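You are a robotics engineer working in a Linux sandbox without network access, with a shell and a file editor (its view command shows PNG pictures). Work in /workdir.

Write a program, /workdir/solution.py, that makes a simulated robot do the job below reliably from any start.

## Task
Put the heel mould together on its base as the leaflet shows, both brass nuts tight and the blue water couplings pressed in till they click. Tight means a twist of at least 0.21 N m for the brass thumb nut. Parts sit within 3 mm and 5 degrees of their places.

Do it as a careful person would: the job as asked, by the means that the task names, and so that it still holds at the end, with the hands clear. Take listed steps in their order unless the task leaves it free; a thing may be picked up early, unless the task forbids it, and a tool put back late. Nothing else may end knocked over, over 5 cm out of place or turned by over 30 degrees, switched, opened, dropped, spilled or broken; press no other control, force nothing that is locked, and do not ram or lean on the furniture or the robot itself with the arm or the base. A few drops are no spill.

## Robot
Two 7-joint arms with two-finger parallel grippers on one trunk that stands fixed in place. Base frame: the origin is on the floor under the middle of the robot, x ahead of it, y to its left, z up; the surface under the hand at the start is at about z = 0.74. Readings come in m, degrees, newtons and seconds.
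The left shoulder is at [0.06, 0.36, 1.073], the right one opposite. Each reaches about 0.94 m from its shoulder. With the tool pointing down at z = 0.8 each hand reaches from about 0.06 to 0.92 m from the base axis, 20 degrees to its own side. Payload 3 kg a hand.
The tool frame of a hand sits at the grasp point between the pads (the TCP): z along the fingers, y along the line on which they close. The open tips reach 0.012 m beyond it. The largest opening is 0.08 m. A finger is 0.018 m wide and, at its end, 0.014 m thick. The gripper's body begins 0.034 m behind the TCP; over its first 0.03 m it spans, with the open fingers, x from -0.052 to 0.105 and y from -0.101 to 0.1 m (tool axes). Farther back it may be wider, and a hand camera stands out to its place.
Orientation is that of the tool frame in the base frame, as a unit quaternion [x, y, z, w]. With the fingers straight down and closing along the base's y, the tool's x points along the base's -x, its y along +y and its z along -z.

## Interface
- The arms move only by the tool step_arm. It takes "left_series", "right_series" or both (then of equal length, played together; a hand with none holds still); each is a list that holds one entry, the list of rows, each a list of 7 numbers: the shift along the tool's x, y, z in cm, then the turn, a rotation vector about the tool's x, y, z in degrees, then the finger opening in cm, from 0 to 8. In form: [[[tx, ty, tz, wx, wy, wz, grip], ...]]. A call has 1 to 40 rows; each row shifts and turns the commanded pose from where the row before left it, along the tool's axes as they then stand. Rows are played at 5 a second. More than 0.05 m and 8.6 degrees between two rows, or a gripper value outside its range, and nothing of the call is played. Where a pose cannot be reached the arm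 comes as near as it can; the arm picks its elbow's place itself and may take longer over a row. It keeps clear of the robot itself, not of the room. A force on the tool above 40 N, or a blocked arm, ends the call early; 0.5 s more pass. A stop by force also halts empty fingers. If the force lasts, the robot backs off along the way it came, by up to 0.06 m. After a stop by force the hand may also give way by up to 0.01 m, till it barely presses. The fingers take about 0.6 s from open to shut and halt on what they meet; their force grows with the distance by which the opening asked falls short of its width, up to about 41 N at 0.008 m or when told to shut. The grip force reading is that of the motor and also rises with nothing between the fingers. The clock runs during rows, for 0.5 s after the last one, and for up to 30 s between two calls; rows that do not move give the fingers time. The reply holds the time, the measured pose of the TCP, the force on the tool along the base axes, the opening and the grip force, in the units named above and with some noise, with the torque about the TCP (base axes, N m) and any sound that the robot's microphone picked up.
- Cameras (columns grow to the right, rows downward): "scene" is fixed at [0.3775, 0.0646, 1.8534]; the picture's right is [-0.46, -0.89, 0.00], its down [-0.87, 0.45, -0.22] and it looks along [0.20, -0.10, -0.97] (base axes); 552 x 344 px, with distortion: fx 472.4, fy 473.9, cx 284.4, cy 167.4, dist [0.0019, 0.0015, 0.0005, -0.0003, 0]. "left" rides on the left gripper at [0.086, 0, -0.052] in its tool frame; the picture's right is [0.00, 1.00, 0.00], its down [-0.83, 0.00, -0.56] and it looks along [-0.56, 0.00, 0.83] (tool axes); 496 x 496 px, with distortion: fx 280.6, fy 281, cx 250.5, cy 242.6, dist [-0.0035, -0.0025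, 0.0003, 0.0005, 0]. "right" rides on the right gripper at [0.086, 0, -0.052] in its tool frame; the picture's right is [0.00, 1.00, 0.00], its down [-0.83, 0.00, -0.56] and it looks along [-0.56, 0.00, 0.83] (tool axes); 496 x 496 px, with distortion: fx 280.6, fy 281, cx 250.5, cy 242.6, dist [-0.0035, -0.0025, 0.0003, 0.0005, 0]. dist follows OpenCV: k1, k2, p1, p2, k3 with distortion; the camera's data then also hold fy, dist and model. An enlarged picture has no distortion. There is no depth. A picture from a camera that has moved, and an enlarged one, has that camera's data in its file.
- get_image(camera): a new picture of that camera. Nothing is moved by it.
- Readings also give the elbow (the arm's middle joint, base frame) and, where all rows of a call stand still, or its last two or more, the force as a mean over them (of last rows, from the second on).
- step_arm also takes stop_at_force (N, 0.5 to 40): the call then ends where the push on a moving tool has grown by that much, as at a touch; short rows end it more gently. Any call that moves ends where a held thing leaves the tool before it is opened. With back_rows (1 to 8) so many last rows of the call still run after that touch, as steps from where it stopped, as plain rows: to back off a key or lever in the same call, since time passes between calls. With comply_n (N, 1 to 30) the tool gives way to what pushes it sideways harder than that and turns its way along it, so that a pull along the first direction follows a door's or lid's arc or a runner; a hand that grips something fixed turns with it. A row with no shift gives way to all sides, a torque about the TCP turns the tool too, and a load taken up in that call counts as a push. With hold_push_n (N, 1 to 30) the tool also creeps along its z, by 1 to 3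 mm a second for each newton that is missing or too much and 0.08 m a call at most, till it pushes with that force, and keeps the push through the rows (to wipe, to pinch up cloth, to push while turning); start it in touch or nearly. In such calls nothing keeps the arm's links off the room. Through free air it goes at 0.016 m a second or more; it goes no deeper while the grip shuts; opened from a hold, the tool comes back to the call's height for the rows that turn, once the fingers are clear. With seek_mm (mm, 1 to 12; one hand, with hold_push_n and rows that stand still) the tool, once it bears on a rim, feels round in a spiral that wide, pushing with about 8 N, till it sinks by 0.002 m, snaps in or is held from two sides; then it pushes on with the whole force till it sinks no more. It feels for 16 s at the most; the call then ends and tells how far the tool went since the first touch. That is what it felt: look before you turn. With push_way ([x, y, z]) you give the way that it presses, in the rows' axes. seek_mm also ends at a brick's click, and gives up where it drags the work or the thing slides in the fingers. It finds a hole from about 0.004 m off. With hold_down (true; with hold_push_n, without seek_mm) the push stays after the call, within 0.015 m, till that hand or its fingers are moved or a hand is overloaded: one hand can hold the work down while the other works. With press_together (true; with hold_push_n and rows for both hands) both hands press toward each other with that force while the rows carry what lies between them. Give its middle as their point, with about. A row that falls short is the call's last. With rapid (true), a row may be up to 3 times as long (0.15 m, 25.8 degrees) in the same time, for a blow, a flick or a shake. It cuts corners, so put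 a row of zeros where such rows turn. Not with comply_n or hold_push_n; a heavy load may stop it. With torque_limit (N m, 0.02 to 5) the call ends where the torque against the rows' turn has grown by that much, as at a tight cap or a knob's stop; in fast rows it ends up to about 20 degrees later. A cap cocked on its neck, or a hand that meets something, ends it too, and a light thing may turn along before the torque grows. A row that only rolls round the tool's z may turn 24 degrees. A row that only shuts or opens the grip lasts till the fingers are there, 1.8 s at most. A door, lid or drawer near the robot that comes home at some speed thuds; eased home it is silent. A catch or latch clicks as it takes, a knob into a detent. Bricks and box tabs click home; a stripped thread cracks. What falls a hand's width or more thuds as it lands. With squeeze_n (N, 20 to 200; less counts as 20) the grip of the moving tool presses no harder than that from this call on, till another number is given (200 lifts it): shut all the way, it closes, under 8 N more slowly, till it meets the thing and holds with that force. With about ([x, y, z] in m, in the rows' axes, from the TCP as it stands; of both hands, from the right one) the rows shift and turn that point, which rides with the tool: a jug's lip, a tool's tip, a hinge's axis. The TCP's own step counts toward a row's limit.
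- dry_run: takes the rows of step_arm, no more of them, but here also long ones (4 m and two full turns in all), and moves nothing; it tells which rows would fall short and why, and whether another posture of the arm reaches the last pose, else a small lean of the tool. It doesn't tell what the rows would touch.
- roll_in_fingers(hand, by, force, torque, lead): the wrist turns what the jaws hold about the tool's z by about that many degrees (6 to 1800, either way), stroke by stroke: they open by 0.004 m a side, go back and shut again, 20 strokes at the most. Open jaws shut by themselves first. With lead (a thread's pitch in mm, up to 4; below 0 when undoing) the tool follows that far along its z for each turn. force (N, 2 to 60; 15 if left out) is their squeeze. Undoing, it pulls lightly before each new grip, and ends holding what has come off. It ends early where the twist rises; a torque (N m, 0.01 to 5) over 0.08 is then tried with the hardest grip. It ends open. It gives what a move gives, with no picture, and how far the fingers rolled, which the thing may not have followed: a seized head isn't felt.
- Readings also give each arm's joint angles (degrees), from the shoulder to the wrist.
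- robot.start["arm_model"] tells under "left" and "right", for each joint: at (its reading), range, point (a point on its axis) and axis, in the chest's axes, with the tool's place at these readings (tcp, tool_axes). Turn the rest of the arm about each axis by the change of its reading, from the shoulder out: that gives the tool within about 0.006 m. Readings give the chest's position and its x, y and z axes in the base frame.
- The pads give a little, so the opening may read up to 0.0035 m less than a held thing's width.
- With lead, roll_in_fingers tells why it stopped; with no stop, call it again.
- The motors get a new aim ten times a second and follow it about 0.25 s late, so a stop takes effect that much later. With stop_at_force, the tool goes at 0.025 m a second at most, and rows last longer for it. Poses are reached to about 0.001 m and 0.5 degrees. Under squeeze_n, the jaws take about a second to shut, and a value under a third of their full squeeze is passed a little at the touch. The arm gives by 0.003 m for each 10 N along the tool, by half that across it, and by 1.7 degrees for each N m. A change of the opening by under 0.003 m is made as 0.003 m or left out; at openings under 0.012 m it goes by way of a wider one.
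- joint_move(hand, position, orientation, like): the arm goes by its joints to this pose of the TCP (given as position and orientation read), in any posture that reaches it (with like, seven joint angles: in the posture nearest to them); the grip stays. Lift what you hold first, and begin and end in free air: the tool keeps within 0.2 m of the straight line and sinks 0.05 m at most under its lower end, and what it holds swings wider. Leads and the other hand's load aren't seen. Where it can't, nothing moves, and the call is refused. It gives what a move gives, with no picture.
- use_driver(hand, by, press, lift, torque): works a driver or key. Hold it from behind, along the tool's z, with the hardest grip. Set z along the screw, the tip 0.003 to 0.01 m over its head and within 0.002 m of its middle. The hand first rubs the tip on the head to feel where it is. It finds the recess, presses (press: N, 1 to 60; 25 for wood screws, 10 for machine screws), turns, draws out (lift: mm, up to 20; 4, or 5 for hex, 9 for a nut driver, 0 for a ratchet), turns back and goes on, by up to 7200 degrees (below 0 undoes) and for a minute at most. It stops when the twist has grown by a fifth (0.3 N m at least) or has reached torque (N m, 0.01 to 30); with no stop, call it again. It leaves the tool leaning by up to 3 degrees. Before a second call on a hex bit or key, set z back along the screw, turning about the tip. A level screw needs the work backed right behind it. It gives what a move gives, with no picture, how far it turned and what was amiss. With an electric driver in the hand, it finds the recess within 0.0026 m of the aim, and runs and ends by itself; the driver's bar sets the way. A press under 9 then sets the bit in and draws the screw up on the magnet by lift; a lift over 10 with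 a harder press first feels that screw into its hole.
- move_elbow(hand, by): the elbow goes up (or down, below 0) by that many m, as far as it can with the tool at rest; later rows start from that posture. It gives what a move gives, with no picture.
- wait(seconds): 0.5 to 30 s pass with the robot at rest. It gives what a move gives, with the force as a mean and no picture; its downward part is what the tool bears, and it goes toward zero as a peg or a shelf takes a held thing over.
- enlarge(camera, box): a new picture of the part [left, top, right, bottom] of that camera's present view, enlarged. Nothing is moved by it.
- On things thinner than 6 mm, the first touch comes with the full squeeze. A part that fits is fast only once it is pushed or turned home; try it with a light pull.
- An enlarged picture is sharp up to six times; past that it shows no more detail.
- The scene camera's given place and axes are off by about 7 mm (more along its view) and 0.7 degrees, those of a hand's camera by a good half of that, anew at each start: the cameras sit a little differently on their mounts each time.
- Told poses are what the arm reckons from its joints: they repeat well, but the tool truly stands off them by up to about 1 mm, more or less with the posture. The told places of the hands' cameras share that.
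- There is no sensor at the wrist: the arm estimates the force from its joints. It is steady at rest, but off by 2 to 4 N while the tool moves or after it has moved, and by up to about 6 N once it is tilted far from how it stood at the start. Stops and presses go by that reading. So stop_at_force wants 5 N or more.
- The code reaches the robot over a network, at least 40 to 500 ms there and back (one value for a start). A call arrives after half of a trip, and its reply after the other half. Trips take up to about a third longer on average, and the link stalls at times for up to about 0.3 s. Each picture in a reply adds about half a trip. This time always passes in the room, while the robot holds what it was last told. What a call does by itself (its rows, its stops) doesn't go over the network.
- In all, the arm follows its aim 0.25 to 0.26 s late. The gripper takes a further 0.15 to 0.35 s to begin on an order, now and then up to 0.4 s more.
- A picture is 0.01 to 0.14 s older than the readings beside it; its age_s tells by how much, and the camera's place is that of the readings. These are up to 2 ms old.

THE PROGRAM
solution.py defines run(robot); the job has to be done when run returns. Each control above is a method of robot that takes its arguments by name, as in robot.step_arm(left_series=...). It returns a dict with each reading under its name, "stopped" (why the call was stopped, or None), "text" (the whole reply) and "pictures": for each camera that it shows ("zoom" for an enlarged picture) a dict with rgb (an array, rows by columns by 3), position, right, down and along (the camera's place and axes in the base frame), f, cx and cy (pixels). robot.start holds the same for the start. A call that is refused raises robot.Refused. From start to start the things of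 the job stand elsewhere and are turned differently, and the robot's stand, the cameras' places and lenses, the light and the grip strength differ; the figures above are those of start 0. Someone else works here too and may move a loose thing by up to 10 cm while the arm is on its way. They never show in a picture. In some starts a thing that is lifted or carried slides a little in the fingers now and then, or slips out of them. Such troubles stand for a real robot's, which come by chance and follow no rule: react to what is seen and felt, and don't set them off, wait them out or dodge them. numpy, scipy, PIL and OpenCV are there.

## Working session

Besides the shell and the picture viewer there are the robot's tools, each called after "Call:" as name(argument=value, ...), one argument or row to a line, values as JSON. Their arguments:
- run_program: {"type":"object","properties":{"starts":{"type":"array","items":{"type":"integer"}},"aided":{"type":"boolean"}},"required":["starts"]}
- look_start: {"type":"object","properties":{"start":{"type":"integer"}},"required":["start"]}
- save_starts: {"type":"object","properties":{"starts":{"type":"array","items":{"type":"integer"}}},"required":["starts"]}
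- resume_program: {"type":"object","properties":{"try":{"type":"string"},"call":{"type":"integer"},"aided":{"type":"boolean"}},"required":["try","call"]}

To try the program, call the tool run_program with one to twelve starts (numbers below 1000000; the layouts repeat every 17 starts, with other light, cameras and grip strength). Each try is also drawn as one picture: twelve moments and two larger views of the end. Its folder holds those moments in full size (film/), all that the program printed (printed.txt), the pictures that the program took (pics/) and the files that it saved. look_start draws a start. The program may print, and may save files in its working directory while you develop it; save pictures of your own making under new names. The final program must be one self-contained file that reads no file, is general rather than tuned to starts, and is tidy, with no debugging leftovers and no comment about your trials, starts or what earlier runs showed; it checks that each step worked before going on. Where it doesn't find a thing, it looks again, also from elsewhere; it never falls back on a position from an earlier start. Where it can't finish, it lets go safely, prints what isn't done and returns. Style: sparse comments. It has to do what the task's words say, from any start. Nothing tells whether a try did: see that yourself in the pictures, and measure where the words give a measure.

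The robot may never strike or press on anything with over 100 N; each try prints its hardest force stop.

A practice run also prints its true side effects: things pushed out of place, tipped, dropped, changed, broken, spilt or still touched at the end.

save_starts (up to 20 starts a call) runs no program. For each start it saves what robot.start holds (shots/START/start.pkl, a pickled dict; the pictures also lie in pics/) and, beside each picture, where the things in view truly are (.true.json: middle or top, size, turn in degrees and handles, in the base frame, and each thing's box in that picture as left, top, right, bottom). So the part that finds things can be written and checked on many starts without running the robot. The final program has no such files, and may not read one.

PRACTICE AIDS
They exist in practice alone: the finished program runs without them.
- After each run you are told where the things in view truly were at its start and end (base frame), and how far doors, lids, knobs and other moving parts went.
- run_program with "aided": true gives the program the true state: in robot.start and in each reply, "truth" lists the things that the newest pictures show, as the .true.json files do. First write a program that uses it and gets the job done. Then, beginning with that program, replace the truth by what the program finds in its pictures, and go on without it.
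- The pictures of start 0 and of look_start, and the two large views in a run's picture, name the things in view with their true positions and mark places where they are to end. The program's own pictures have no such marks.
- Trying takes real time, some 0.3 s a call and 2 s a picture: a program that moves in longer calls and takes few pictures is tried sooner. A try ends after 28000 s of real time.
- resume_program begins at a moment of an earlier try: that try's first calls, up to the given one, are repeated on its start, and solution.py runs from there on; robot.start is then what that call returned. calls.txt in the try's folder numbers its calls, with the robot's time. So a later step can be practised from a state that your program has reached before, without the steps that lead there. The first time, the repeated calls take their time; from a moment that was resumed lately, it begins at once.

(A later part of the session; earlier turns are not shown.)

```bash
cd /workdir; cat src/a_geom.py | sed -n 1,236p; cat src/a_note.py; cat e9.py; cat res.sh build.sh
```

```text
"""Assembles the two-cavity heel mould. Parts are found by fitting edge models to the hand cameras' pictures."""
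import collections
import contextlib
import functools
import itertools

import cv2
import numpy as np
from scipy.optimize import least_squares
from scipy.spatial import ConvexHull
from scipy.spatial.transform import Rotation

MM = 1e-3
X, Y, Z = np.eye(3)
MAT, GREY, DARK, BRASS, COPPER, BLUE, WOOD = range(7)


def unit(v):
    v = np.asarray(v, float)
    return v / np.maximum(np.linalg.norm(v, axis=-1, keepdims=True), 1e-12)


def turn(axis, degrees):
    return Rotation.from_rotvec(unit(axis) * np.radians(degrees)).as_matrix()


def rotvec(R):
    return Rotation.from_matrix(R).as_rotvec()


def angle(a, b):
    return float(np.degrees(np.arccos(np.clip(unit(a) @ unit(b), -1, 1))))


def heading(v):
    return float(np.degrees(np.arctan2(v[1], v[0])))


def level(degrees):
    return np.array([np.cos(np.radians(degrees)), np.sin(np.radians(degrees)), 0.0])


def wrap(degrees):
    return (degrees + 180) % 360 - 180


def grid(*ticks):
    return np.stack(np.meshgrid(*ticks, indexing='ij'), -1).reshape(-1, len(ticks)).astype(float)


def corners(lo, hi):
    return grid(*zip(lo, hi))


def circle(r, z, at, n):
    t = np.arange(n) * 2 * np.pi / n
    return np.c_[at[0] + r * np.cos(t), at[1] + r * np.sin(t), 0 * t + z]


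def ramp(x, zero, one):
    return np.clip((x - zero) / (one - zero), 0, 1)


def swing(a, b):
    """The shortest rotation that takes direction a to b."""
    axis = np.cross(a, b)
    if np.linalg.norm(axis) < 1e-9:
        axis = np.cross(a, X if abs(unit(a)[0]) < 0.9 else Y)
    return turn(axis, angle(a, b))


class Pose:
    def __init__(self, R=None, p=(0, 0, 0)):
        self.R = np.eye(3) if R is None else np.asarray(R, float)
        self.p = np.array(p, float)

    def __matmul__(self, other):
        return Pose(self.R @ other.R, self.R @ other.p + self.p)

    def __call__(self, points):
        return np.asarray(points, float) @ self.R.T + self.p

    def inv(self):
        return Pose(self.R.T, -self.R.T @ self.p)

    def local(self, points):
        return (np.asarray(points, float) - self.p) @ self.R

    def shifted(self, d):
        return Pose(self.R, self.p + d)

    def turned(self, R, pivot):
        return Pose(R @ self.R, pivot + R @ (self.p - pivot))

    def twisted(self, twist, pivot):
        return self.turned(Rotation.from_rotvec(twist[3:]).as_matrix(), pivot).shifted(twist[:3])


class Shape:
    """Solids, surface points and visible edges of a thing; given in mm, kept in m."""

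    def __init__(self, name='', pitch=2.5):
        self.name, self.pitch = name, pitch
        self.boxes, self.lathes, self.bores, self.tubes, self.pieces = [], [], [], [], []
        self.points, self.tangents, self.skin, self.normals = np.zeros((4, 0, 3))
        self.stuff = np.zeros(0, int)

    def spread(self, length, least=2):
        n = max(least, int(round(length / self.pitch)))
        return (np.arange(n) + 0.5) / n

    def edge(self, points, tangents):
        self.points = np.vstack([self.points, points * MM])
        self.tangents = np.vstack([self.tangents, np.broadcast_to(tangents, points.shape)])
        return self

    def line(self, a, b):
        d = np.subtract(b, a)
        return self.edge(a + np.outer(self.spread(np.linalg.norm(d)), d), unit(d))

    def ring(self, r, z, at=(0, 0), arc=(0, 360)):
        t = np.radians(arc[0] + self.spread(r * np.radians(arc[1] - arc[0]), 10) * (arc[1] - arc[0]))
        return self.edge(np.c_[at[0] + r * np.cos(t), at[1] + r * np.sin(t), 0 * t + z], np.c_[-np.sin(t), np.cos(t), 0 * t])

    def frame(self, x, y, z):
        for s in (-1, 1):
            self.line((-x, s * y, z), (x, s * y, z)).line((s * x, -y, z), (s * x, y, z))
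        return self

    def posts(self, x, y, z0, z1):
        for s, t in itertools.product((-1, 1), repeat=2):
            self.line((s * x, t * y, z0), (s * x, t * y, z1))
        return self

    def coat(self, points, normals, stuff):
        self.skin = np.vstack([self.skin, points * MM])
        self.normals = np.vstack([self.normals, np.broadcast_to(normals, points.shape)])
        self.stuff = np.r_[self.stuff, np.full(len(points), stuff)]
        return self

    def box(self, a, b, stuff=GREY):
        lo, hi = np.minimum(a, b), np.maximum(a, b)
        self.boxes.append((lo * MM, hi * MM))
        self.pieces.append(corners(lo, hi) * MM)
        for axis, (end, sign) in itertools.product(range(3), ((lo, -1), (hi, 1))):
            ticks = [[end[i]] if i == axis else lo[i] + self.spread(hi[i] - lo[i]) * (hi[i] - lo[i]) for i in range(3)]
            self.coat(grid(*ticks), sign * np.eye(3)[axis], stuff)
        return self

    def lathe(self, profile, stuff, at=(0, 0), rings=(), tubes=()):
        """A turned body from (radius, height) pairs; rings and tubes index its visible rims and flanks."""
        r, z = np.array(profile, float).T
        self.lathes.append((np.array(at) * MM, r * MM, z * MM))
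        self.pieces.append(np.vstack([circle(a * 1.01, b, at, 16) for a, b in profile]) * MM)
        closed = np.vstack([(0, z[0]), profile, (0, z[-1])])
        for a, b in zip(closed, closed[1:]):
            out, up = unit((b[1] - a[1], a[0] - b[0]))
            for radius, height in a + np.outer(self.spread(np.linalg.norm(b - a), 1), b - a):
                n = 4 * len(self.spread(radius * np.pi / 2))
                self.coat(circle(radius, height, at, n), circle(out, up, (0, 0), n), stuff)
        for i in rings:
            self.ring(r[i], z[i], at)
        self.tubes += [(np.array(at) * MM, r[i] * MM, (z[i] + self.spread(z[i + 1] - z[i]) * (z[i + 1] - z[i])) * MM)
                       for i in tubes]
        return self

    def bore(self, profile, at=(0, 0)):
        r, z = np.array(profile, float).T
        self.bores.append((np.array(at) * MM, r * MM, z * MM))
        return self

    def done(self, rests=(0,), period=0):
        """rests: the tilts in which it can lie; period: the turn about z that leaves it unchanged, 0 if any does."""
        outer = self.inside(self.skin - 0.2 * MM * self.normals) & ~self.inside(self.skin + 0.2 * MM * self.normals)
        order = np.random.default_rng(0).permutation(np.flatnonzero(outer))
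        self.skin, self.normals, self.stuff = self.skin[order], self.normals[order], self.stuff[order]
        self.hull = np.vstack(self.pieces)
        self.middle = (self.hull.min(0) + self.hull.max(0)) / 2
        self.radius = np.linalg.norm(self.hull - self.middle, axis=1).max()
        self.rests = [turn(Y, rest) if np.isscalar(rest) else rest for rest in rests]
        self.tilts = ([turn(axis, degrees) @ rest for rest in self.rests for axis in (X, Y) for degrees in (-36, -22, -10, 10, 22, 36)]
                      if period else [turn(Y, degrees) for degrees in np.arange(10, 175, np.degrees(8 * MM / self.radius))])
        self.period, self.play = period, (10 if period else 5) * MM
        bulk = self.middle + grid(*[np.linspace(-0.48, 0.48, 20)] * 3) * np.ptp(self.hull, axis=0)
        self.centre = bulk[self.inside(bulk)].mean(0) * (period == 360, 0, 1)
        return self

    def inside(self, p, skin=0.0):
        def within(at, r, z, s):
            near = (p[..., 2] > z[0] + s) & (p[..., 2] < z[-1] - s) & (np.abs(p[..., 1] - at[1]) < r.max() - s)
            q = p[near]
            near[near] = np.hypot(q[:, 0] - at[0], q[:, 1] - at[1]) < np.interp(q[:, 2], z, r) - s
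            return near
        hit = np.zeros(p.shape[:-1], bool)
        for lo, hi in self.boxes:
            hit |= ((p > lo + skin) & (p < hi - skin)).all(-1)
        for body in self.lathes:
            hit |= within(*body, skin)
        for body in self.bores:
            hit &= ~within(*body, -skin)
        return hit

    def outline(self, eye):
        """Edge points and their tangents, with the flanks of round bodies as seen from the eye."""
        points, tangents = [self.points], [self.tangents]
        for at, r, z in self.tubes:
            d = eye[:2] - at
            if np.linalg.norm(d) > 2 * r:
                for a in np.arctan2(d[1], d[0]) + np.array([-1, 1]) * np.arccos(r / np.linalg.norm(d)):
                    points.append(np.c_[0 * z + at[0] + r * np.cos(a), 0 * z + at[1] + r * np.sin(a), z])
                    tangents.append(np.outer(0 * z + 1, Z))
        return np.vstack(points), np.vstack(tangents)

    def resting(self, R, spot, floor):
        """The pose with this attitude, the middle over the spot and the lowest point on the floor."""
        middle = R @ self.middle
        return Pose(R, (spot[0] - middle[0], spot[1] - middle[1], floor - (self.hull @ R[2]).min()))

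    def copies(self, pose):
        """The poses in which it looks the same."""
        return [pose @ Pose(turn(Z, degrees)) for degrees in range(0, 360, self.period or 15)]

    def nearest(self, pose, like):
        """Of those, the one closest to another."""
        if not self.period:
            return Pose(swing(like.R[:, 2], pose.R[:, 2]) @ like.R, pose.p)
        return max(self.copies(pose), key=lambda copy: np.trace(copy.R.T @ like.R))

    def apart(self, a, b):
        """How far two poses differ, in mm and degrees."""
        a = self.nearest(a, b)
        return np.linalg.norm(a(self.middle) - b(self.middle)) / MM, np.degrees(np.linalg.norm(rotvec(a.R @ b.R.T)))

    def alike(self, a, b, leeway=1):
        shift, turned = self.apart(a, b)
        return shift < 2.5 * leeway and turned < 4 * leeway


import pickle, time
import builtins, os
def print(*words,file=None,**kw):
    if file or os.getcwd()=='/workdir': return builtins.print(*words,file=file,**kw)
    with open('log.txt','a') as f: builtins.print(*words,file=f,**kw)
    if words and str(words[0]).startswith(('Giving','Not done','The mould')): builtins.print(*words,**kw)
def note(*words):
    print(*[np.round(w, 2) if isinstance(w, (float, np.floating)) else w for w in words])
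CAP=[5000]; CALLS=[0]; SHOTS=[0]; T0=time.time()
def note_view(arm):
    with open('views.txt','a') as f: print(arm.side,arm.width,arm.state['clock'],file=f)
def note_arm(arm):
    arm.posture(*stacked([arm.pose]))
    with open('arm.txt','a') as f: builtins.print(arm.side,*arm.pose.p.round(3),*rotvec(arm.pose.R).round(3),*np.round(np.ravel(arm.dbg),3),*arm.read('joint angles'),*arm.read('elbow'),file=f)
def desc(T):
    yaw=heading(T.R[:,1])-90; return f'yaw {wrap(yaw):.0f} lean {np.degrees(np.arcsin(T.R[2,0])):.0f} z {(T.p[2]-TABLE)*1e3:.1f}'
def rgb_of(view): return np.clip(np.exp(view.log/View.LOG)-14,0,255)
def shot(view,things,name):
    im=cv2.resize((255*(rgb_of(view)/255.)**0.75).astype(np.uint8),None,fx=2,fy=2)
    for sh,T in things:
        for s in sights(sh,T,[view],Relief.BARE):
            P=T(s.points); t=s.tangents@T.R.T*sh.pitch*MM*.3
            for a,b in zip(view.pixel(P-t),view.pixel(P+t)):
                cv2.line(im,tuple((((a+.5)*2-.5)*16).astype(int).tolist()),tuple((((b+.5)*2-.5)*16).astype(int).tolist()),(255,0,0),1,cv2.LINE_AA,4)
    SHOTS[0]+=1; cv2.imwrite(f's{SHOTS[0]:03d}_{name}.jpg',im[::-1,::-1,::-1]); print(f'  s{SHOTS[0]:03d}',end='')
def checkpoint(job):
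    SLOTS=[s for step in STEPS for s in step]; W=job.bench; st=job.arms[0].state
    name=f"ck_{st['clock']:.1f}.pkl"
    pickle.dump(dict(things=[(t.shape.name,t.pose.R,t.pose.p,SLOTS.index(t.slot) if t.slot else None,{k:v for k,v in t.__dict__.items() if k not in ('shape','pose','slot')}) for t in W.things],
        clutter=(W.clutter[::2,::2]/MM).round().astype(np.uint8),top=np.packbits(W.top),leads=W.leads,
        arms=[(a.mount.R,a.mount.p,a.lens.R,a.lens.p,a.grip,a.aim.R,a.aim.p,a.cast) for a in job.arms],
        state={k:v for k,v in st.items() if k!='pictures'},pictures={k:{q:(w if q!='rgb' else w.shape) for q,w in v.items()} for k,v in st['pictures'].items()}),open(name,'wb'))
    print('CK',name,'real',round(time.time()-T0))
    if st['clock']>CAP[0]: raise SystemExit('dev time cap')
def restore(robot,path):
    c=pickle.load(open('/workdir/runs/'+path,'rb')); SLOTS=[s for step in STEPS for s in step]
    SH={s.name:s for s in (BASE,PLATE,CAVITY,PIN,LOCK,SEAT,PILLAR,NUT,SPRUE,COUPLING,RACK,LEAFLET)}
    class R: pass
    r=R(); r.start=dict(c['state'],pictures={k:dict(v,rgb=np.zeros(v['rgb'],np.uint8)) for k,v in c['pictures'].items()}); job=Job(r); W=job.bench
    for a,(mR,mp,lR,lp,g,aR,ap,*cast) in zip(job.arms,c['arms']): a.cast=cast[0] if cast else (0,0); a.robot,a.mount,a.lens,a.grip,a.aim=robot,Pose(mR,mp),Pose(lR,lp),g,Pose(aR,ap)
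    for n,Rm,p,s,more in c['things']:
        t=W.add(SH[n],Pose(Rm,p)); t.slot=SLOTS[s] if s is not None else None; t.__dict__.update(more)
    W.base=W.things[0]; W.leads=c['leads']; W.top=np.unpackbits(c['top'])[:W.top.size].reshape(W.top.shape)
    W.clutter=cv2.resize(c['clutter'].astype(np.float32)*MM,Relief.SIZE[::-1],interpolation=cv2.INTER_NEAREST)
    return job
def heard(arm): return ' | '.join(l for l in arm.state['text'].split('\n') if not l.startswith(('left_', 'right_', 'chest', 'clock', 'stopped', 'left ', 'right ', 'stops so')))


def run(robot):
    import random
    job = Job(robot); W = job.worker; play = Arm.play; done = set()
    def dropping(arm, rows, end, **options):
        if W.held and W.move.thing.shape is PLATE and not options and np.abs(np.array(rows)[:, :2]).sum() > 15:
            key = W.move.goal.slot is None
            if key not in done:
                done.add(key)
                moving = np.flatnonzero(np.linalg.norm(np.array(rows)[:, :2], axis=1) > 0.5)
                k = int(moving[0] + random.uniform(0.05, 0.9) * (moving[-1] - moving[0]))
                rows = rows[:k] + [r[:6] + [7.0] for r in rows[k:k + 1]] + [[0] * 6 + [7.0]] * 3 + [[0] * 6 + [0.0]] * 5
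                reply = play(arm, rows, end); arm.aim = arm.pose
                note('INJECT Retry', key, arm.pose.p.round(3), arm.width, arm.state['clock'])
                return reply
        return play(arm, rows, end, **options)
    Arm.play = dropping
    try:
        job.survey()
        job.persist(job.plate_is_near, job.fetch_plate, 25)
        job.persist(lambda: not job.step() or job.step()[0].shape is NUT, job.fill, 120)
        print('The mould has its plate')
    except (Trouble, Halt) as trouble:
        print('Giving up:', trouble)
    job.finish()
#!/bin/bash
# res.sh TRY CLOCK [body.py] : builds solution.py that resumes from that checkpoint; prints the call number
cat src/[a-y]_*.py > solution.py
cat >> solution.py <<EOT

def run(robot):
    job = restore(robot, '$1/ck_$2.pkl')
    try:
        body(job)
    except (Trouble, Halt) as trouble:
        print('Giving up:', trouble)
        job.finish()
def body(job):
    job.assemble(); job.finish()
EOT
[ -n "$3" ] && cat $3 >> solution.py
grep -n " $2" runs/$1/calls.txt | cut -c1-100 | tail -3
#!/bin/bash
cat src/[a-y]_*.py "$@" > solution.py
```

```bash
cd /workdir; cat src/d_sight.py | sed -n 95,274p; cat off.py; grep -h -A7 "== cover plate" runs/043_start93/log.txt | cut -c1-220 | head -40
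```

```text
        pixels = self.centre + self.f * (front[:, None, :2] + corners((-1.5, -1.5), (1.5, 1.5)) * MM) / front[:, None, 2:]
        hull = cv2.convexHull((pixels / 2).reshape(-1, 2).astype(np.int32))
        self.hand = np.minimum(self.hand, cv2.fillConvexPoly(np.full_like(self.hand, 9), hull, float(front[:, 2].mean())))

    @property
    def camera(self):
        return self.told @ self.arm.mount

    def pixel(self, points, camera=None):
        q = (camera or self.camera).local(points)
        return self.centre + self.f * q[..., :2] / np.maximum(q[..., 2:], 0.01)

    def find(self, points):
        """The points' rows and columns, and which of them are in the picture and not behind the fingers."""
        q = self.camera.local(points).astype(np.float32)
        scale = self.f / np.maximum(q[..., 2], 0.01)
        col, row = ((q[..., i] * scale + (self.centre[i] + 0.5)).astype(np.int32) for i in (0, 1))
        seen = (col > 3) & (row > 3) & (col < self.size[0] - 4) & (row < self.size[1] - 4)
        row, col = row * seen, col * seen
        return row, col, seen & (q[..., 2] < self.hand[row // 2, col // 2])

    @functools.lru_cache(12)
    def edges(self, slack):
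        """For eight directions, how strong an edge runs that way within so many pixels."""
        maps, brush = [], disc(slack) if slack < 5 else np.ones((2 * slack - 1,) * 2, np.uint8)
        for way in range(0, 256, 32):
            share = (255 * ramp(np.cos((np.arange(256) - way) * np.pi / 128), 0.5, 0.85)).astype(np.uint8)
            maps.append(cv2.dilate(cv2.multiply(cv2.LUT(self.edge_way, share), self.edge_strength, scale=1 / 255), brush))
        return np.stack(maps)


RAY = np.r_[0.5, 1, 1.7, 2.6, 4:30:2, 30:160:5] * MM


class Sight:
    """The edges and surface points of a thing that one view can show."""

    def __init__(self, shape, pose, view, relief=None, most=400):
        self.view, eye = view, view.camera.p

        def exposed(points):
            ray = points[:, None] + unit(pose.local(eye) - points)[:, None] * RAY[RAY < 2 * shape.radius + 0.002, None]
            ok = ~shape.inside(ray, 0.15 * MM).any(1)
            if relief is not None:
                world = pose(points)
                ok &= (relief.gap(world[:, None] + unit(eye - world)[:, None] * RAY[4:, None]) > -MM).all(1)
                ok &= view.find(world)[2]
            return ok
        points, tangents = shape.outline(pose.local(eye))
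        keep = np.flatnonzero(exposed(points))
        self.share = max(1.0, len(keep) / most)
        keep = keep[(np.arange(min(most, len(keep))) * self.share).astype(int)]
        self.points, self.tangents = points[keep], tangents[keep]
        facing = (unit(pose.local(eye) - shape.skin) * shape.normals).sum(1)
        mirror = (shape.stuff <= GREY) & (shape.normals @ pose.R[2] < 0.6)
        keep = np.flatnonzero((facing > 0.35) & ~mirror)[:most // 2]
        keep = keep[exposed(shape.skin[keep])]
        self.skin, self.stuff = shape.skin[keep], shape.stuff[keep]

    def match(self, pose, reach):
        """Searches across each edge: gives the points, the way across, how far off the edge lies and how clear it is."""
        points, along = pose(self.points), self.tangents @ pose.R.T
        rays = points - self.view.camera.p
        across, pixel = unit(np.cross(rays, along)), np.linalg.norm(rays, axis=1).mean() / self.view.f
        reach = max(reach, 1.8 * pixel)
        steps = np.arange(-int(reach / pixel) - 2, int(reach / pixel) + 3) * pixel
        profile = 0
        for aside in (-1.5, 0, 1.5):
            at = self.view.pixel((points + along * aside * pixel)[:, None] + across[:, None] * steps[:, None]).astype(np.float32)
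            profile += cv2.remap(self.view.log, at[..., 0], at[..., 1], cv2.INTER_LINEAR, borderMode=cv2.BORDER_REPLICATE) / View.LOG
        slope = np.linalg.norm(profile[:, 2:] - profile[:, :-2], axis=2) / 6
        before, peak, after = slope[:, :-2], slope[:, 1:-1], slope[:, 2:]
        merit = np.minimum(peak, 0.1) * (peak > before) * (peak >= after) * np.exp(-(steps[2:-2] / reach) ** 2)
        best = np.arange(len(points)), merit.argmax(1)
        bend = np.minimum((before - 2 * peak + after)[best], -1e-9)
        miss = steps[2:-2][best[1]] + pixel * np.clip((before - after)[best] / bend / 2, -0.5, 0.5)
        clear = ramp(peak[best], 0.012, 0.05) * (merit[best] > 0) * self.view.find(points)[2]
        return points, across, miss, clear


def sights(shape, pose, views, relief, most=400):
    near = [v for v in views if v.find(pose(shape.skin[:40]))[2].any() or shape.radius > 0.06]
    found = [Sight(shape, pose, view, relief, most) for view in near]
    return [s for s in found if len(s.points) >= 8]


def refine(shape, pose, views, relief, doubt, reaches=(2, 1.3, 0.8, 0.5), axes=np.eye(3)):
    """Pulls a pose onto the pictures' edges. doubt: how far off it may be, in mm along and degrees about the axes."""
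    seen, pivot, moved = sights(shape, pose, views, relief), pose(shape.middle), np.zeros(6)
    frame = np.kron(np.eye(2), axes)
    prior = frame @ np.diag(1 / np.r_[np.multiply(doubt[:3], MM), np.radians(doubt[3:])] ** 2) @ frame.T
    for reach in reaches if seen else ():
        points, across, miss, clear = map(np.concatenate, zip(*(s.match(pose, reach * MM) for s in seen)))
        rows, step = np.c_[across, np.cross(points - pivot, across)], np.zeros(6)
        for _ in range(4):
            weight = clear / (1 + ((miss - rows @ step) / (max(0.15, reach / 3) * MM)) ** 2) / (0.5 * MM) ** 2
            step = np.linalg.solve(rows.T * weight @ rows + prior, rows.T * weight @ miss - prior @ moved)
        pose, pivot, moved = pose.twisted(step, pivot), pivot + step[:3], moved + step
    return pose


class Verdict(collections.namedtuple('Verdict', 'edges colours weight')):
    @property
    def good(self):
        return self.edges > 0.42 and self.colours > 0.55

    @property
    def firm(self):
        return self.edges > (0.48 if self.good else 0.7)


def judge(shape, pose, views, relief, slack=0.45):
    """The share of the edges and of the colours that the pictures bear out, and the weight of that evidence."""
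    edges, colours, seen = [np.zeros(0)], [np.zeros(0)], sights(shape, pose, views, relief)
    for sight in seen:
        _, _, miss, clear = sight.match(pose, 2 * slack * MM)
        edges.append(clear * np.exp(-0.5 * (miss / (slack * MM)) ** 2))
        row, col, ok = sight.view.find(pose(sight.skin))
        colours.append(sight.view.stuff[sight.stuff, row // 2, col // 2][ok] / 255)
    edges, colours = np.concatenate(edges), np.concatenate(colours)
    edge, colour = edges.sum() / (len(edges) + 3), (colours.sum() + 1.5) / (len(colours) + 3)
    length = len(edges) * shape.pitch / max(1, len(seen))
    return Verdict(edge, colour, (edge - 0.3 + 0.6 * (colour - 0.75)) * np.sqrt(length))


def scan(shape, pose, shifts, views, relief, most=48, slack=1.1):
    """A rough score of the pose under each of the shifts."""
    edges, colours = np.zeros((2, 2, len(shifts)))
    centre = pose.shifted(shifts.mean(0))
    for sight in sights(shape, centre, views, relief, most):
        view, points = sight.view, centre(sight.points)
        way = view.pixel(points + 1e-4 * sight.tangents @ pose.R.T) - view.pixel(points)
        bins = np.round(np.arctan2(way[:, 1], way[:, 0]) * 8 / np.pi).astype(int) % 8
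        pixels = int(np.clip(round(slack * MM * view.f / np.linalg.norm(centre(shape.middle) - view.camera.p)), 1, 12))
        for total, points, maps, layer, size in ((edges, sight.points, view.edges(pixels), bins, 1),
                                                 (colours, sight.skin, view.stuff, sight.stuff, 2)):
            row, col, ok = view.find(pose(points) + shifts[:, None])
            total += (maps[layer, row // size, col // size] * ok).sum(1) / 255, ok.sum(1)
    return edges[0] / (edges[1] + most / 4) + 0.6 * (colours[0] + 1) / (colours[1] + 2)


def square(reach, step, heights=(0,)):
    ticks = np.arange(-int(reach / step), int(reach / step) + 1) * step
    return grid(ticks, ticks, heights) * MM


def ranked(shape, poses, shifts, views, relief, most=48, slack=1.1):
    """Each pose under its best shift, with its score; the best first."""
    scores = [scan(shape, pose, shifts, views, relief, most, slack) for pose in poses]
    return sorted(((score.max(), pose.shifted(shifts[score.argmax()])) for score, pose in zip(scores, poses)), key=lambda pair: -pair[0])


def settle(shape, pose, views, relief, reach=6, turns=(0,), doubt=FLAT):
    """A search about a rough pose, then a fine fit."""
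    poses = [pose.turned(turn(Z, degrees), pose(shape.middle)) for degrees in turns]
    best = ranked(shape, poses, square(reach, 1.5 if reach < 10 else 2), views, relief, 48 if shape.radius < 0.06 else 150)
    return refine(shape, best[0][1], views, relief, doubt)


def hunt(shape, rests, spot, views, relief, reach, floors=(0,), tilted=False):
    """Likely poses near a spot, found from coarse to fine. floors: how high over the table its lowest point may be, in mm."""
    grain, raised = 4 if tilted else 2, max(floors) > 0
    step, poses = np.degrees(2.25 * grain * MM / shape.radius), []
    for rest in rests:
        slant = np.hypot(*rest[2, :2])
        span, apart = (360 if slant > 0.1 else shape.period, step) if shape.period else (360, step / max(slant, 0.01))
        poses += [shape.resting(turn(Z, yaw) @ rest, spot, TABLE) for yaw in np.arange(0, span, apart)]
    relief, found = Relief.BARE if raised else relief, []
    for score, pose in ranked(shape, poses, square(reach, grain, floors), views, relief, slack=0.55 * grain):
        if score > 0.7 and len(found) < 3 * grain - 2 and all(shape.apart(pose, other)[1] > 1.5 * step for other in found):
            found.append(pose)
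    while grain > 1:
        grain, step, better = grain / 2, step / 3, []
        shifts = square(2 * grain, grain, np.arange(-2, 3) * grain if raised else (0,))
        for pose in found:
            axes = [Z] * bool(shape.period or abs(pose.R[2, 2]) < 0.99) + [X, Y] * tilted
            turns = [np.eye(3)] + [turn(axis, k * step) for axis in axes for k in (1, -1)]
            better += ranked(shape, [pose.turned(R, pose(shape.middle)) for R in turns], shifts, views, relief, slack=0.7 * grain)[:1]
        found = [pose for _, pose in sorted(better, key=lambda pair: -pair[0])[:int(2 * grain)]]
    return found
"offline harness"
import pickle,glob,sys,time,json,re,os
for f in sorted(glob.glob('/workdir/src/[a-y]_*.py')): exec(compile(open(f).read(),f,'exec'))
from mont import mont
np.set_printoptions(suppress=True,linewidth=170)
def load(f):
    start,out,*rest=pickle.load(open(f,"rb")); globals()["BASE0"]=Pose(*rest); st=dict(start); arms={s:Arm(None,st,s) for s in ('left','right')}; views=[]
    for side,pic,state in out:
        st.update({k:v for k,v in state.items() if k!='pictures'}); views.append(View(pic,arms[side]))
    return arms,views
def draw(v,things,relief=None,k=2):
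    im=cv2.resize((255*(rgb_of(v)/255.)**0.75).astype(np.uint8),None,fx=k,fy=k)
    for sh,T in things:
        for s in sights(sh,T,[v],relief or Relief()):
            P=T(s.points); t=s.tangents@T.R.T*sh.pitch*MM*.3
            for a,b in zip(v.pixel(P-t),v.pixel(P+t)):
                cv2.line(im,tuple((((a+.5)*k-.5)*16).astype(int).tolist()),tuple((((b+.5)*k-.5)*16).astype(int).tolist()),(255,0,0),1,cv2.LINE_AA,4)
    return im[::-1,::-1].copy()
PAL=np.array([(40,70,110),(200,200,200),(70,40,70),(255,220,0),(255,80,30),(0,60,255),(150,110,70)])
def paint(v):
    s=v.stuff/255.; s=s*np.array([1,1,1.05,1,1,1,.9])[:,None,None]
    im=(PAL[s.argmax(0)]*s.max(0).clip(0,1)[...,None]).astype(np.uint8); im[v.hand<9]=(0,120,0); return cv2.resize(im[::-1,::-1],None,fx=2,fy=2)
SH={s.name:s for s in (BASE,PLATE,CAVITY,PIN,LOCK,SEAT,PILLAR,NUT,SPRUE,COUPLING,RACK,LEAFLET)}
def world(d):
    arms,views=load(d+'/survey.pkl'); th,cl,top,m=pickle.load(open(d+'/world.pkl','rb')); W=Bench(); W.clutter,W.top=cl,top
    for n,R,p in th: W.add(SH[n],Pose(R,p))
    W.base=W.things[0]
    for s,a in arms.items(): a.mount=Pose(*m[s])
    return arms,views,W
def crops(views,P,things,n=3,half=45,relief=None):
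    out=[]
    for v in best_views(views,np.array(P),n):
        im=draw(v,things,relief,4); u=(495-v.pixel(np.array(P)))*4
        out.append(cv2.getRectSubPix(im,(half*8,half*8),(float(u[0]),float(u[1]))))
    return out
from PIL import Image
def ck(path):
    return restore(None,path)
def zooms(tr,t0,t1=1e9):
    ns=sorted(int(os.path.basename(f).split('_')[0]) for f in glob.glob(f'runs/{tr}/pics/*_zoom.png')); ts=[float(l.split()[1]) for l in open(f'runs/{tr}/calls.txt') if 'enlarge' in l][-len(ns):]
    return [n for n,t in zip(ns,ts) if t0<t<t1]
def pic(tr,n,arm,width=.08):
    p=json.load(open(f'runs/{tr}/pics/{n:03d}_zoom.json')); p['rgb']=np.array(Image.open(f'runs/{tr}/pics/{n:03d}_zoom.png').convert('RGB'))
    arm.state[arm.side+'_gripper_width']=width; return View(p,arm)
def views_of(tr,job,t0,t1=1e9):
    ns=sorted(int(os.path.basename(f).split('_')[0]) for f in glob.glob(f'runs/{tr}/pics/*_zoom.png')); A={a.side:a for a in job.arms}
    if os.path.exists(f'runs/{tr}/views.txt'):
        L=[l.split() for l in open(f'runs/{tr}/views.txt')]
        return [pic(tr,n,A[s],float(w)) for n,(s,w,t) in zip(ns[-len(L):],L) if t0<float(t)<t1]
    return [pic(tr,n,A['left' if json.load(open(f'runs/{tr}/pics/{n:03d}_zoom.json'))['position'][1]>0.03 else 'right']) for n in zooms(tr,t0,t1)]
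def replay(tr):
    "job with the survey's views (no detection yet) and the rough base"
    L=int(tr.split('start')[1])%17
    class R: start=pickle.load(open(f'shots/{L}/start.pkl','rb'))
    job=Job(R); ns=sorted(int(os.path.basename(f).split('_')[0]) for f in glob.glob(f'runs/{tr}/pics/*_zoom.png')); A={a.side:a for a in job.arms}
    for a in job.arms: a.cast=colour_cast(np.array(Image.open(f'runs/{tr}/pics/000_{a.side}.png').convert('RGB')))
    Ls=[l.split() for l in open(f'runs/{tr}/views.txt')]; views=[]; base=None; n0=0
    while base is None:
        two=[pic(tr,ns[n0+i],A['left']) for i in (0,1)]; views+=two; n0+=2
        for pose in slabs(views, DARK, 90, 300, 22, np.arange(-45, 46, 2.5), 3):
            pose = settle(BASE, pose, two, Relief.BARE, 8, (-2, 0, 2), LOOSE)
            if base is None and judge(BASE, pose, two, Relief.BARE, 1).good: base=Pose(turn(Z, heading(pose.R[:, 0])), (*pose.p[:2], TABLE))
    views=[]; last=None
    for n,(s,w,t) in list(zip(ns,Ls))[n0:]:
        p=json.load(open(f'runs/{tr}/pics/{n:03d}_zoom.json'))
        views.append(pic(tr,n,A[s],float(w)))
        if s=='right' and len(views)>8 and all(v.arm.side=='right' and v.camera.p[2]<TABLE+.305 for v in views[-6:]) or len(views)>=40: break
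    return job,views,base
def truth_of(L):
    truth={}
    for f in glob.glob(f'shots/{L}/pics/*.true.json'):
        for x in json.load(open(f))['things']: truth[tuple(x['centre'])]=x['name']
    return truth
def save_job(job,f):
    cwd=os.getcwd(); os.chdir(os.path.dirname(f)); job.arms[0].state['clock']=0.0; checkpoint(job); os.chdir(cwd)
ST0=pickle.load(open('/workdir/shots/0/start.pkl','rb'))
def fk(side,q):
    m=ST0['arm_model'][side]; T=Pose(p=ST0['chest position']); ax=[]
    for p,a,d in zip(m['point'],m['axis'],np.subtract(q,m['at'])):
        ax.append((T(p),T.R@a)); T=T@Pose().turned(turn(a,d),np.array(p))
    return T@Pose(np.transpose(m['tool_axes']),m['tcp']),ax
== cover plate [ 0.732 -0.068  0.748] to [ 0.514 -0.242  0.74 ] right 6.07 yaw 90 lean 0 z 16.8 > yaw 75 lean 0 z 16.8 clock 283.7
  s008  confirm 0.92 0.99 23.7 0.35 0.08
  lower [-0.2  0.1 -0.2] [-0.5 -0.2  1. ] None 
  shut 51.7 52.0 34.6
  s009  in hand 0.9 1 [-0.3 -0.4 -0.1] [-0.  0. -0.]
  lower [ 0.7 -1.   0.1] [-2.  -0.2  0.3] None 
  s010  confirm 0.92 0.98 23.62 1.26 0.21
CK ck_324.1.pkl real 447
--
== cover plate [ 0.515 -0.243  0.748] to cover plate right 1.57 yaw 75 lean 0 z 16.8 > yaw 90 lean -0 z 100.4 clock 1628.5
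  s064  confirm 0.92 0.99 23.69 0.21 0.07
  lower [ 0.2 -0.3 -0.5] [-0.6 -1.6  0.8] None 
  shut 51.7 52.0 35.0
  s065  in hand 0.89 1 [-0.1 -0.3 -0.3] [ 0.  -0.  -0.1]
  s066  host 0.0 [0. 0. 0.]
  lower [-0.  -0.1  0.2] [-1.2  0.3 -3.2] None 
  lower [ 0.1 -0.1  5.6] [-0.8 -0.5 -2.8] stopped in row 19 (right hand): the force on the tool changed by as much as was asked; the commanded pose now lies on the row's line, as far along as the tool got 
```

```bash
cd /workdir; cat runs/055_start114/pics/169_zoom.json | tr -d ' \n' | cut -c1-600; echo; cat t4.py; ls runs | grep -E "^03[24]" | tr '\n' ' '; grep -n -B1 -A6 "INJECT" runs/034_start*/log.txt | grep -E "INJECT|large" | cut -c1-170 | head -50
```

```text
{"position":[0.5187,-0.0672,0.9931],"right":[-0.8658,0.5004,-0.0002],"down":[0.4315,0.7468,0.506],"along":[0.2534,0.438,-0.8626],"f":417.5,"cx":252.0,"cy":245.3,"age_s":0.03}

exec(open('off.py').read())
import resource
tr=sys.argv[1]; L=int(tr.split('start')[1])%17
LOG=[]; _n=note
def note(*w): LOG.append(w)
t=time.time(); job,views,base=replay(tr); W=job.bench; W.map_table(views)
W.base=W.add(BASE,calibrate(views,base))
W.add(LEAFLET,settle(LEAFLET,W.base.pose.shifted(X*.193),views,W.solids(),30,(-3,0,3)))
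W.find(views); W.map_clutter(views); save_job(job,f'runs/{tr}/x')
key={'cover plate':'cover plate','core pin':'core pin','cavity block':'cavity','locking block':'locking','seat core':'seat core','guide pillar':'pillar','thumb nut':'thumb nut','sprue bush':'sprue','water coupling':'coupling'}
miss=[(n,c) for c,n in truth_of(L).items() if any(k in n for k in key.values()) and not any(key.get(x.shape.name,'@') in n and np.linalg.norm(x.middle-c)<.006 for x in W.things)]
weak=[(w[1],np.round(w[2],3).tolist(),round(w[6],1)) for w in LOG if w[0]=='found' and len(w)>8 and w[6]<3.5]
print(L,tr,len(views),f'{time.time()-t:.0f}s {resource.getrusage(0).ru_maxrss//1024}MB','missing',[s.name for s in W.missing()],'unmatched',miss,'weak',weak,'hunches',[(round(h[0],1),h[1].name,h[2].round(3).tolist()) for h in W.hunches if h[1] in W.missing()])
if len(sys.argv)>2:
    for w in LOG:
        if sys.argv[2] in str(w): _n(*w)
032_start100 032_start101 032_start102 032_start95 032_start96 032_start97 032_start98 032_start99 034_start86 034_start88 034_start89 034_start90 034_start93 034_start95 034_start97 034_start99 runs/034_start86/log.txt:107:INJECT Retry True [ 0.494 -0.232  0.88 ] 0.0 362.9
runs/034_start86/log.txt-110-  large cover plate [ 0.4588 -0.2435  0.74  ] 23.49 0.0 0.87 0.99 25.42
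runs/034_start86/log.txt-112-  large cover plate [ 0.4588 -0.2435  0.7399] 23.5 0.01 0.87 0.99 25.35
runs/034_start86/log.txt-113-  large cover plate [0.6761 0.1405 0.74  ] -1.9 0.0 0.54 0.5 0.59
runs/034_start86/log.txt:262:INJECT Retry False [ 0.54  -0.116  0.894] 0.0 1039.3
runs/034_start86/log.txt-265-  large cover plate [ 0.542  -0.114   0.7407] 17.18 0.04 0.76 0.99 22.7
runs/034_start86/log.txt-267-  large cover plate [ 0.542 -0.114  0.74 ] -162.81 0.0 0.71 0.98 20.74
runs/034_start86/log.txt-268-  large cover plate [ 0.6796 -0.4293  0.74  ] 88.69 0.01 0.18 0.86 -1.54
runs/034_start88/log.txt:111:INJECT Retry True [ 0.5   -0.285  0.88 ] 0.0 355.9
runs/034_start88/log.txt-114-  large cover plate [ 0.4905 -0.2943  0.7401] 84.49 0.08 0.72 0.99 20.54
runs/034_start88/log.txt-116-  large cover plate [ 0.4905 -0.2941  0.7412] 84.5 1.88 0.66 0.99 18.1
runs/034_start88/log.txt-117-  large cover plate [ 0.2659 -0.0323  0.74  ] 0.65 0.02 0.31 0.88 3.56
runs/034_start88/log.txt:351:INJECT Retry False [ 0.506 -0.273  0.884] 0.0 1332.8
runs/034_start88/log.txt-354-  large cover plate [ 0.5059 -0.2675  0.7404] 90.75 0.1 0.76 1.0 22.3
runs/034_start88/log.txt-356-  large cover plate [ 0.5059 -0.2675  0.74  ] 90.77 0.0 0.75 0.99 21.97
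runs/034_start88/log.txt-357-  large cover plate [ 0.2604 -0.058   0.7399] -2.55 0.03 0.2 0.94 0.31
runs/034_start89/log.txt:104:INJECT Retry True [0.667 0.15  0.877] 0.0 299.4
runs/034_start89/log.txt-107-  large cover plate [0.9866 0.2819 0.7401] 113.29 0.0 0.62 0.86 9.05
runs/034_start89/log.txt-108-  large cover plate [0.8918 0.1266 0.74  ] 0.36 0.01 0.44 0.91 4.43
runs/034_start89/log.txt-109-  large cover plate [1.0037 0.1561 0.74  ] 103.13 0.0 0.23 0.96 0.75
runs/034_start89/log.txt-110-  large cover plate [0.5978 0.1269 0.7402] 4.75 0.0 0.25 0.84 0.04
runs/034_start90/log.txt:82:INJECT Retry True [0.455 0.04  0.881] 0.0 200.4
runs/034_start90/log.txt-85-  large cover plate [0.4451 0.0506 0.7621] -38.96 10.22 0.83 0.98 24.69
runs/034_start90/log.txt-87-  large cover plate [0.2139 0.1232 0.74  ] 0.42 0.0 0.2 0.94 0.49
runs/034_start90/log.txt-88-  large cover plate [0.4074 0.2292 0.7399] 90.82 0.03 0.2 0.93 0.15
runs/034_start90/log.txt:249:INJECT Retry False [0.436 0.026 0.89 ] 0.0 768.0
runs/034_start90/log.txt-252-  large cover plate [0.4408 0.0245 0.7398] 142.15 0.12 0.76 0.99 21.85
runs/034_start90/log.txt-254-  large cover plate [0.4407 0.0245 0.74  ] -37.86 0.0 0.74 0.99 21.31
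runs/034_start90/log.txt-255-  large cover plate [0.537  0.2309 0.7399] 91.59 0.02 0.2 0.94 0.27
runs/034_start93/log.txt:89:INJECT Retry True [ 0.668 -0.118  0.881] 0.0 308.9
runs/034_start93/log.txt-92-  large cover plate [ 0.7124 -0.1194  0.7625] -9.03 9.0 0.9 0.99 27.7
runs/034_start93/log.txt-94-  large cover plate [ 0.8449 -0.128   0.7396] 0.03 0.03 0.28 0.85 1.06
runs/034_start93/log.txt-95-  large cover plate [ 0.7143 -0.1165  0.7403] 170.9 0.04 0.27 0.83 0.74
runs/034_start93/log.txt:254:INJECT Retry False [ 0.595 -0.112  0.904] 0.0 1089.7
runs/034_start93/log.txt-257-  large cover plate [ 0.5141 -0.1019  0.743 ] 19.61 0.15 0.64 0.96 16.72
runs/034_start93/log.txt-259-  large cover plate [ 0.8341 -0.1195  0.74  ] -0.0 0.0 0.46 0.91 7.77
runs/034_start93/log.txt-260-  large cover plate [ 0.6173 -0.0535  0.74  ] 0.44 0.0 0.59 0.5 2.43
runs/034_start95/log.txt:92:INJECT Retry True [ 0.425 -0.062  0.881] 0.0 268.6
runs/034_start95/log.txt-95-  large cover plate [ 0.4292 -0.065   0.772 ] 176.95 11.78 0.77 0.99 21.71
runs/034_start95/log.txt-97-  large cover plate [ 0.4272 -0.0658  0.7402] 176.09 0.04 0.28 0.79 0.19
runs/034_start95/log.txt-98-  large cover plate [ 0.6172 -0.0378  0.74  ] 176.62 0.0 0.33 0.26 -4.13
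runs/034_start97/log.txt:79:INJECT Retry True [0.452 0.136 0.878] 0.0 235.0
runs/034_start97/log.txt-82-  large cover plate [0.4382 0.1463 0.7404] 146.13 0.07 0.94 0.99 26.63
runs/034_start97/log.txt-84-  large cover plate [0.4382 0.1463 0.74  ] 146.13 0.0 0.92 0.99 26.01
runs/034_start97/log.txt-85-  large cover plate [0.2117 0.0073 0.74  ] -0.09 0.01 0.06 0.93 -4.43
runs/034_start97/log.txt:231:INJECT Retry False [0.55  0.037 0.899] 0.0 911.1
runs/034_start97/log.txt-234-  large cover plate [0.4936 0.0433 0.7412] 169.83 0.09 0.43 0.95 8.99
runs/034_start97/log.txt-236-  large cover plate [0.5183 0.3252 0.74  ] 89.84 0.0 0.36 0.97 5.8
runs/034_start97/log.txt-237-  large cover plate [ 0.6153 -0.0325  0.74  ] 0.01 0.0 0.55 0.39 0.66
runs/034_start99/log.txt:93:INJECT Retry True [ 0.402 -0.24   0.878] 0.0 296.5
```

Call:
save_starts(
  starts=[114],
)

```text
shots/114: start.pkl, pics/000_scene.true.json, pics/000_right.true.json, pics/000_left.true.json
```

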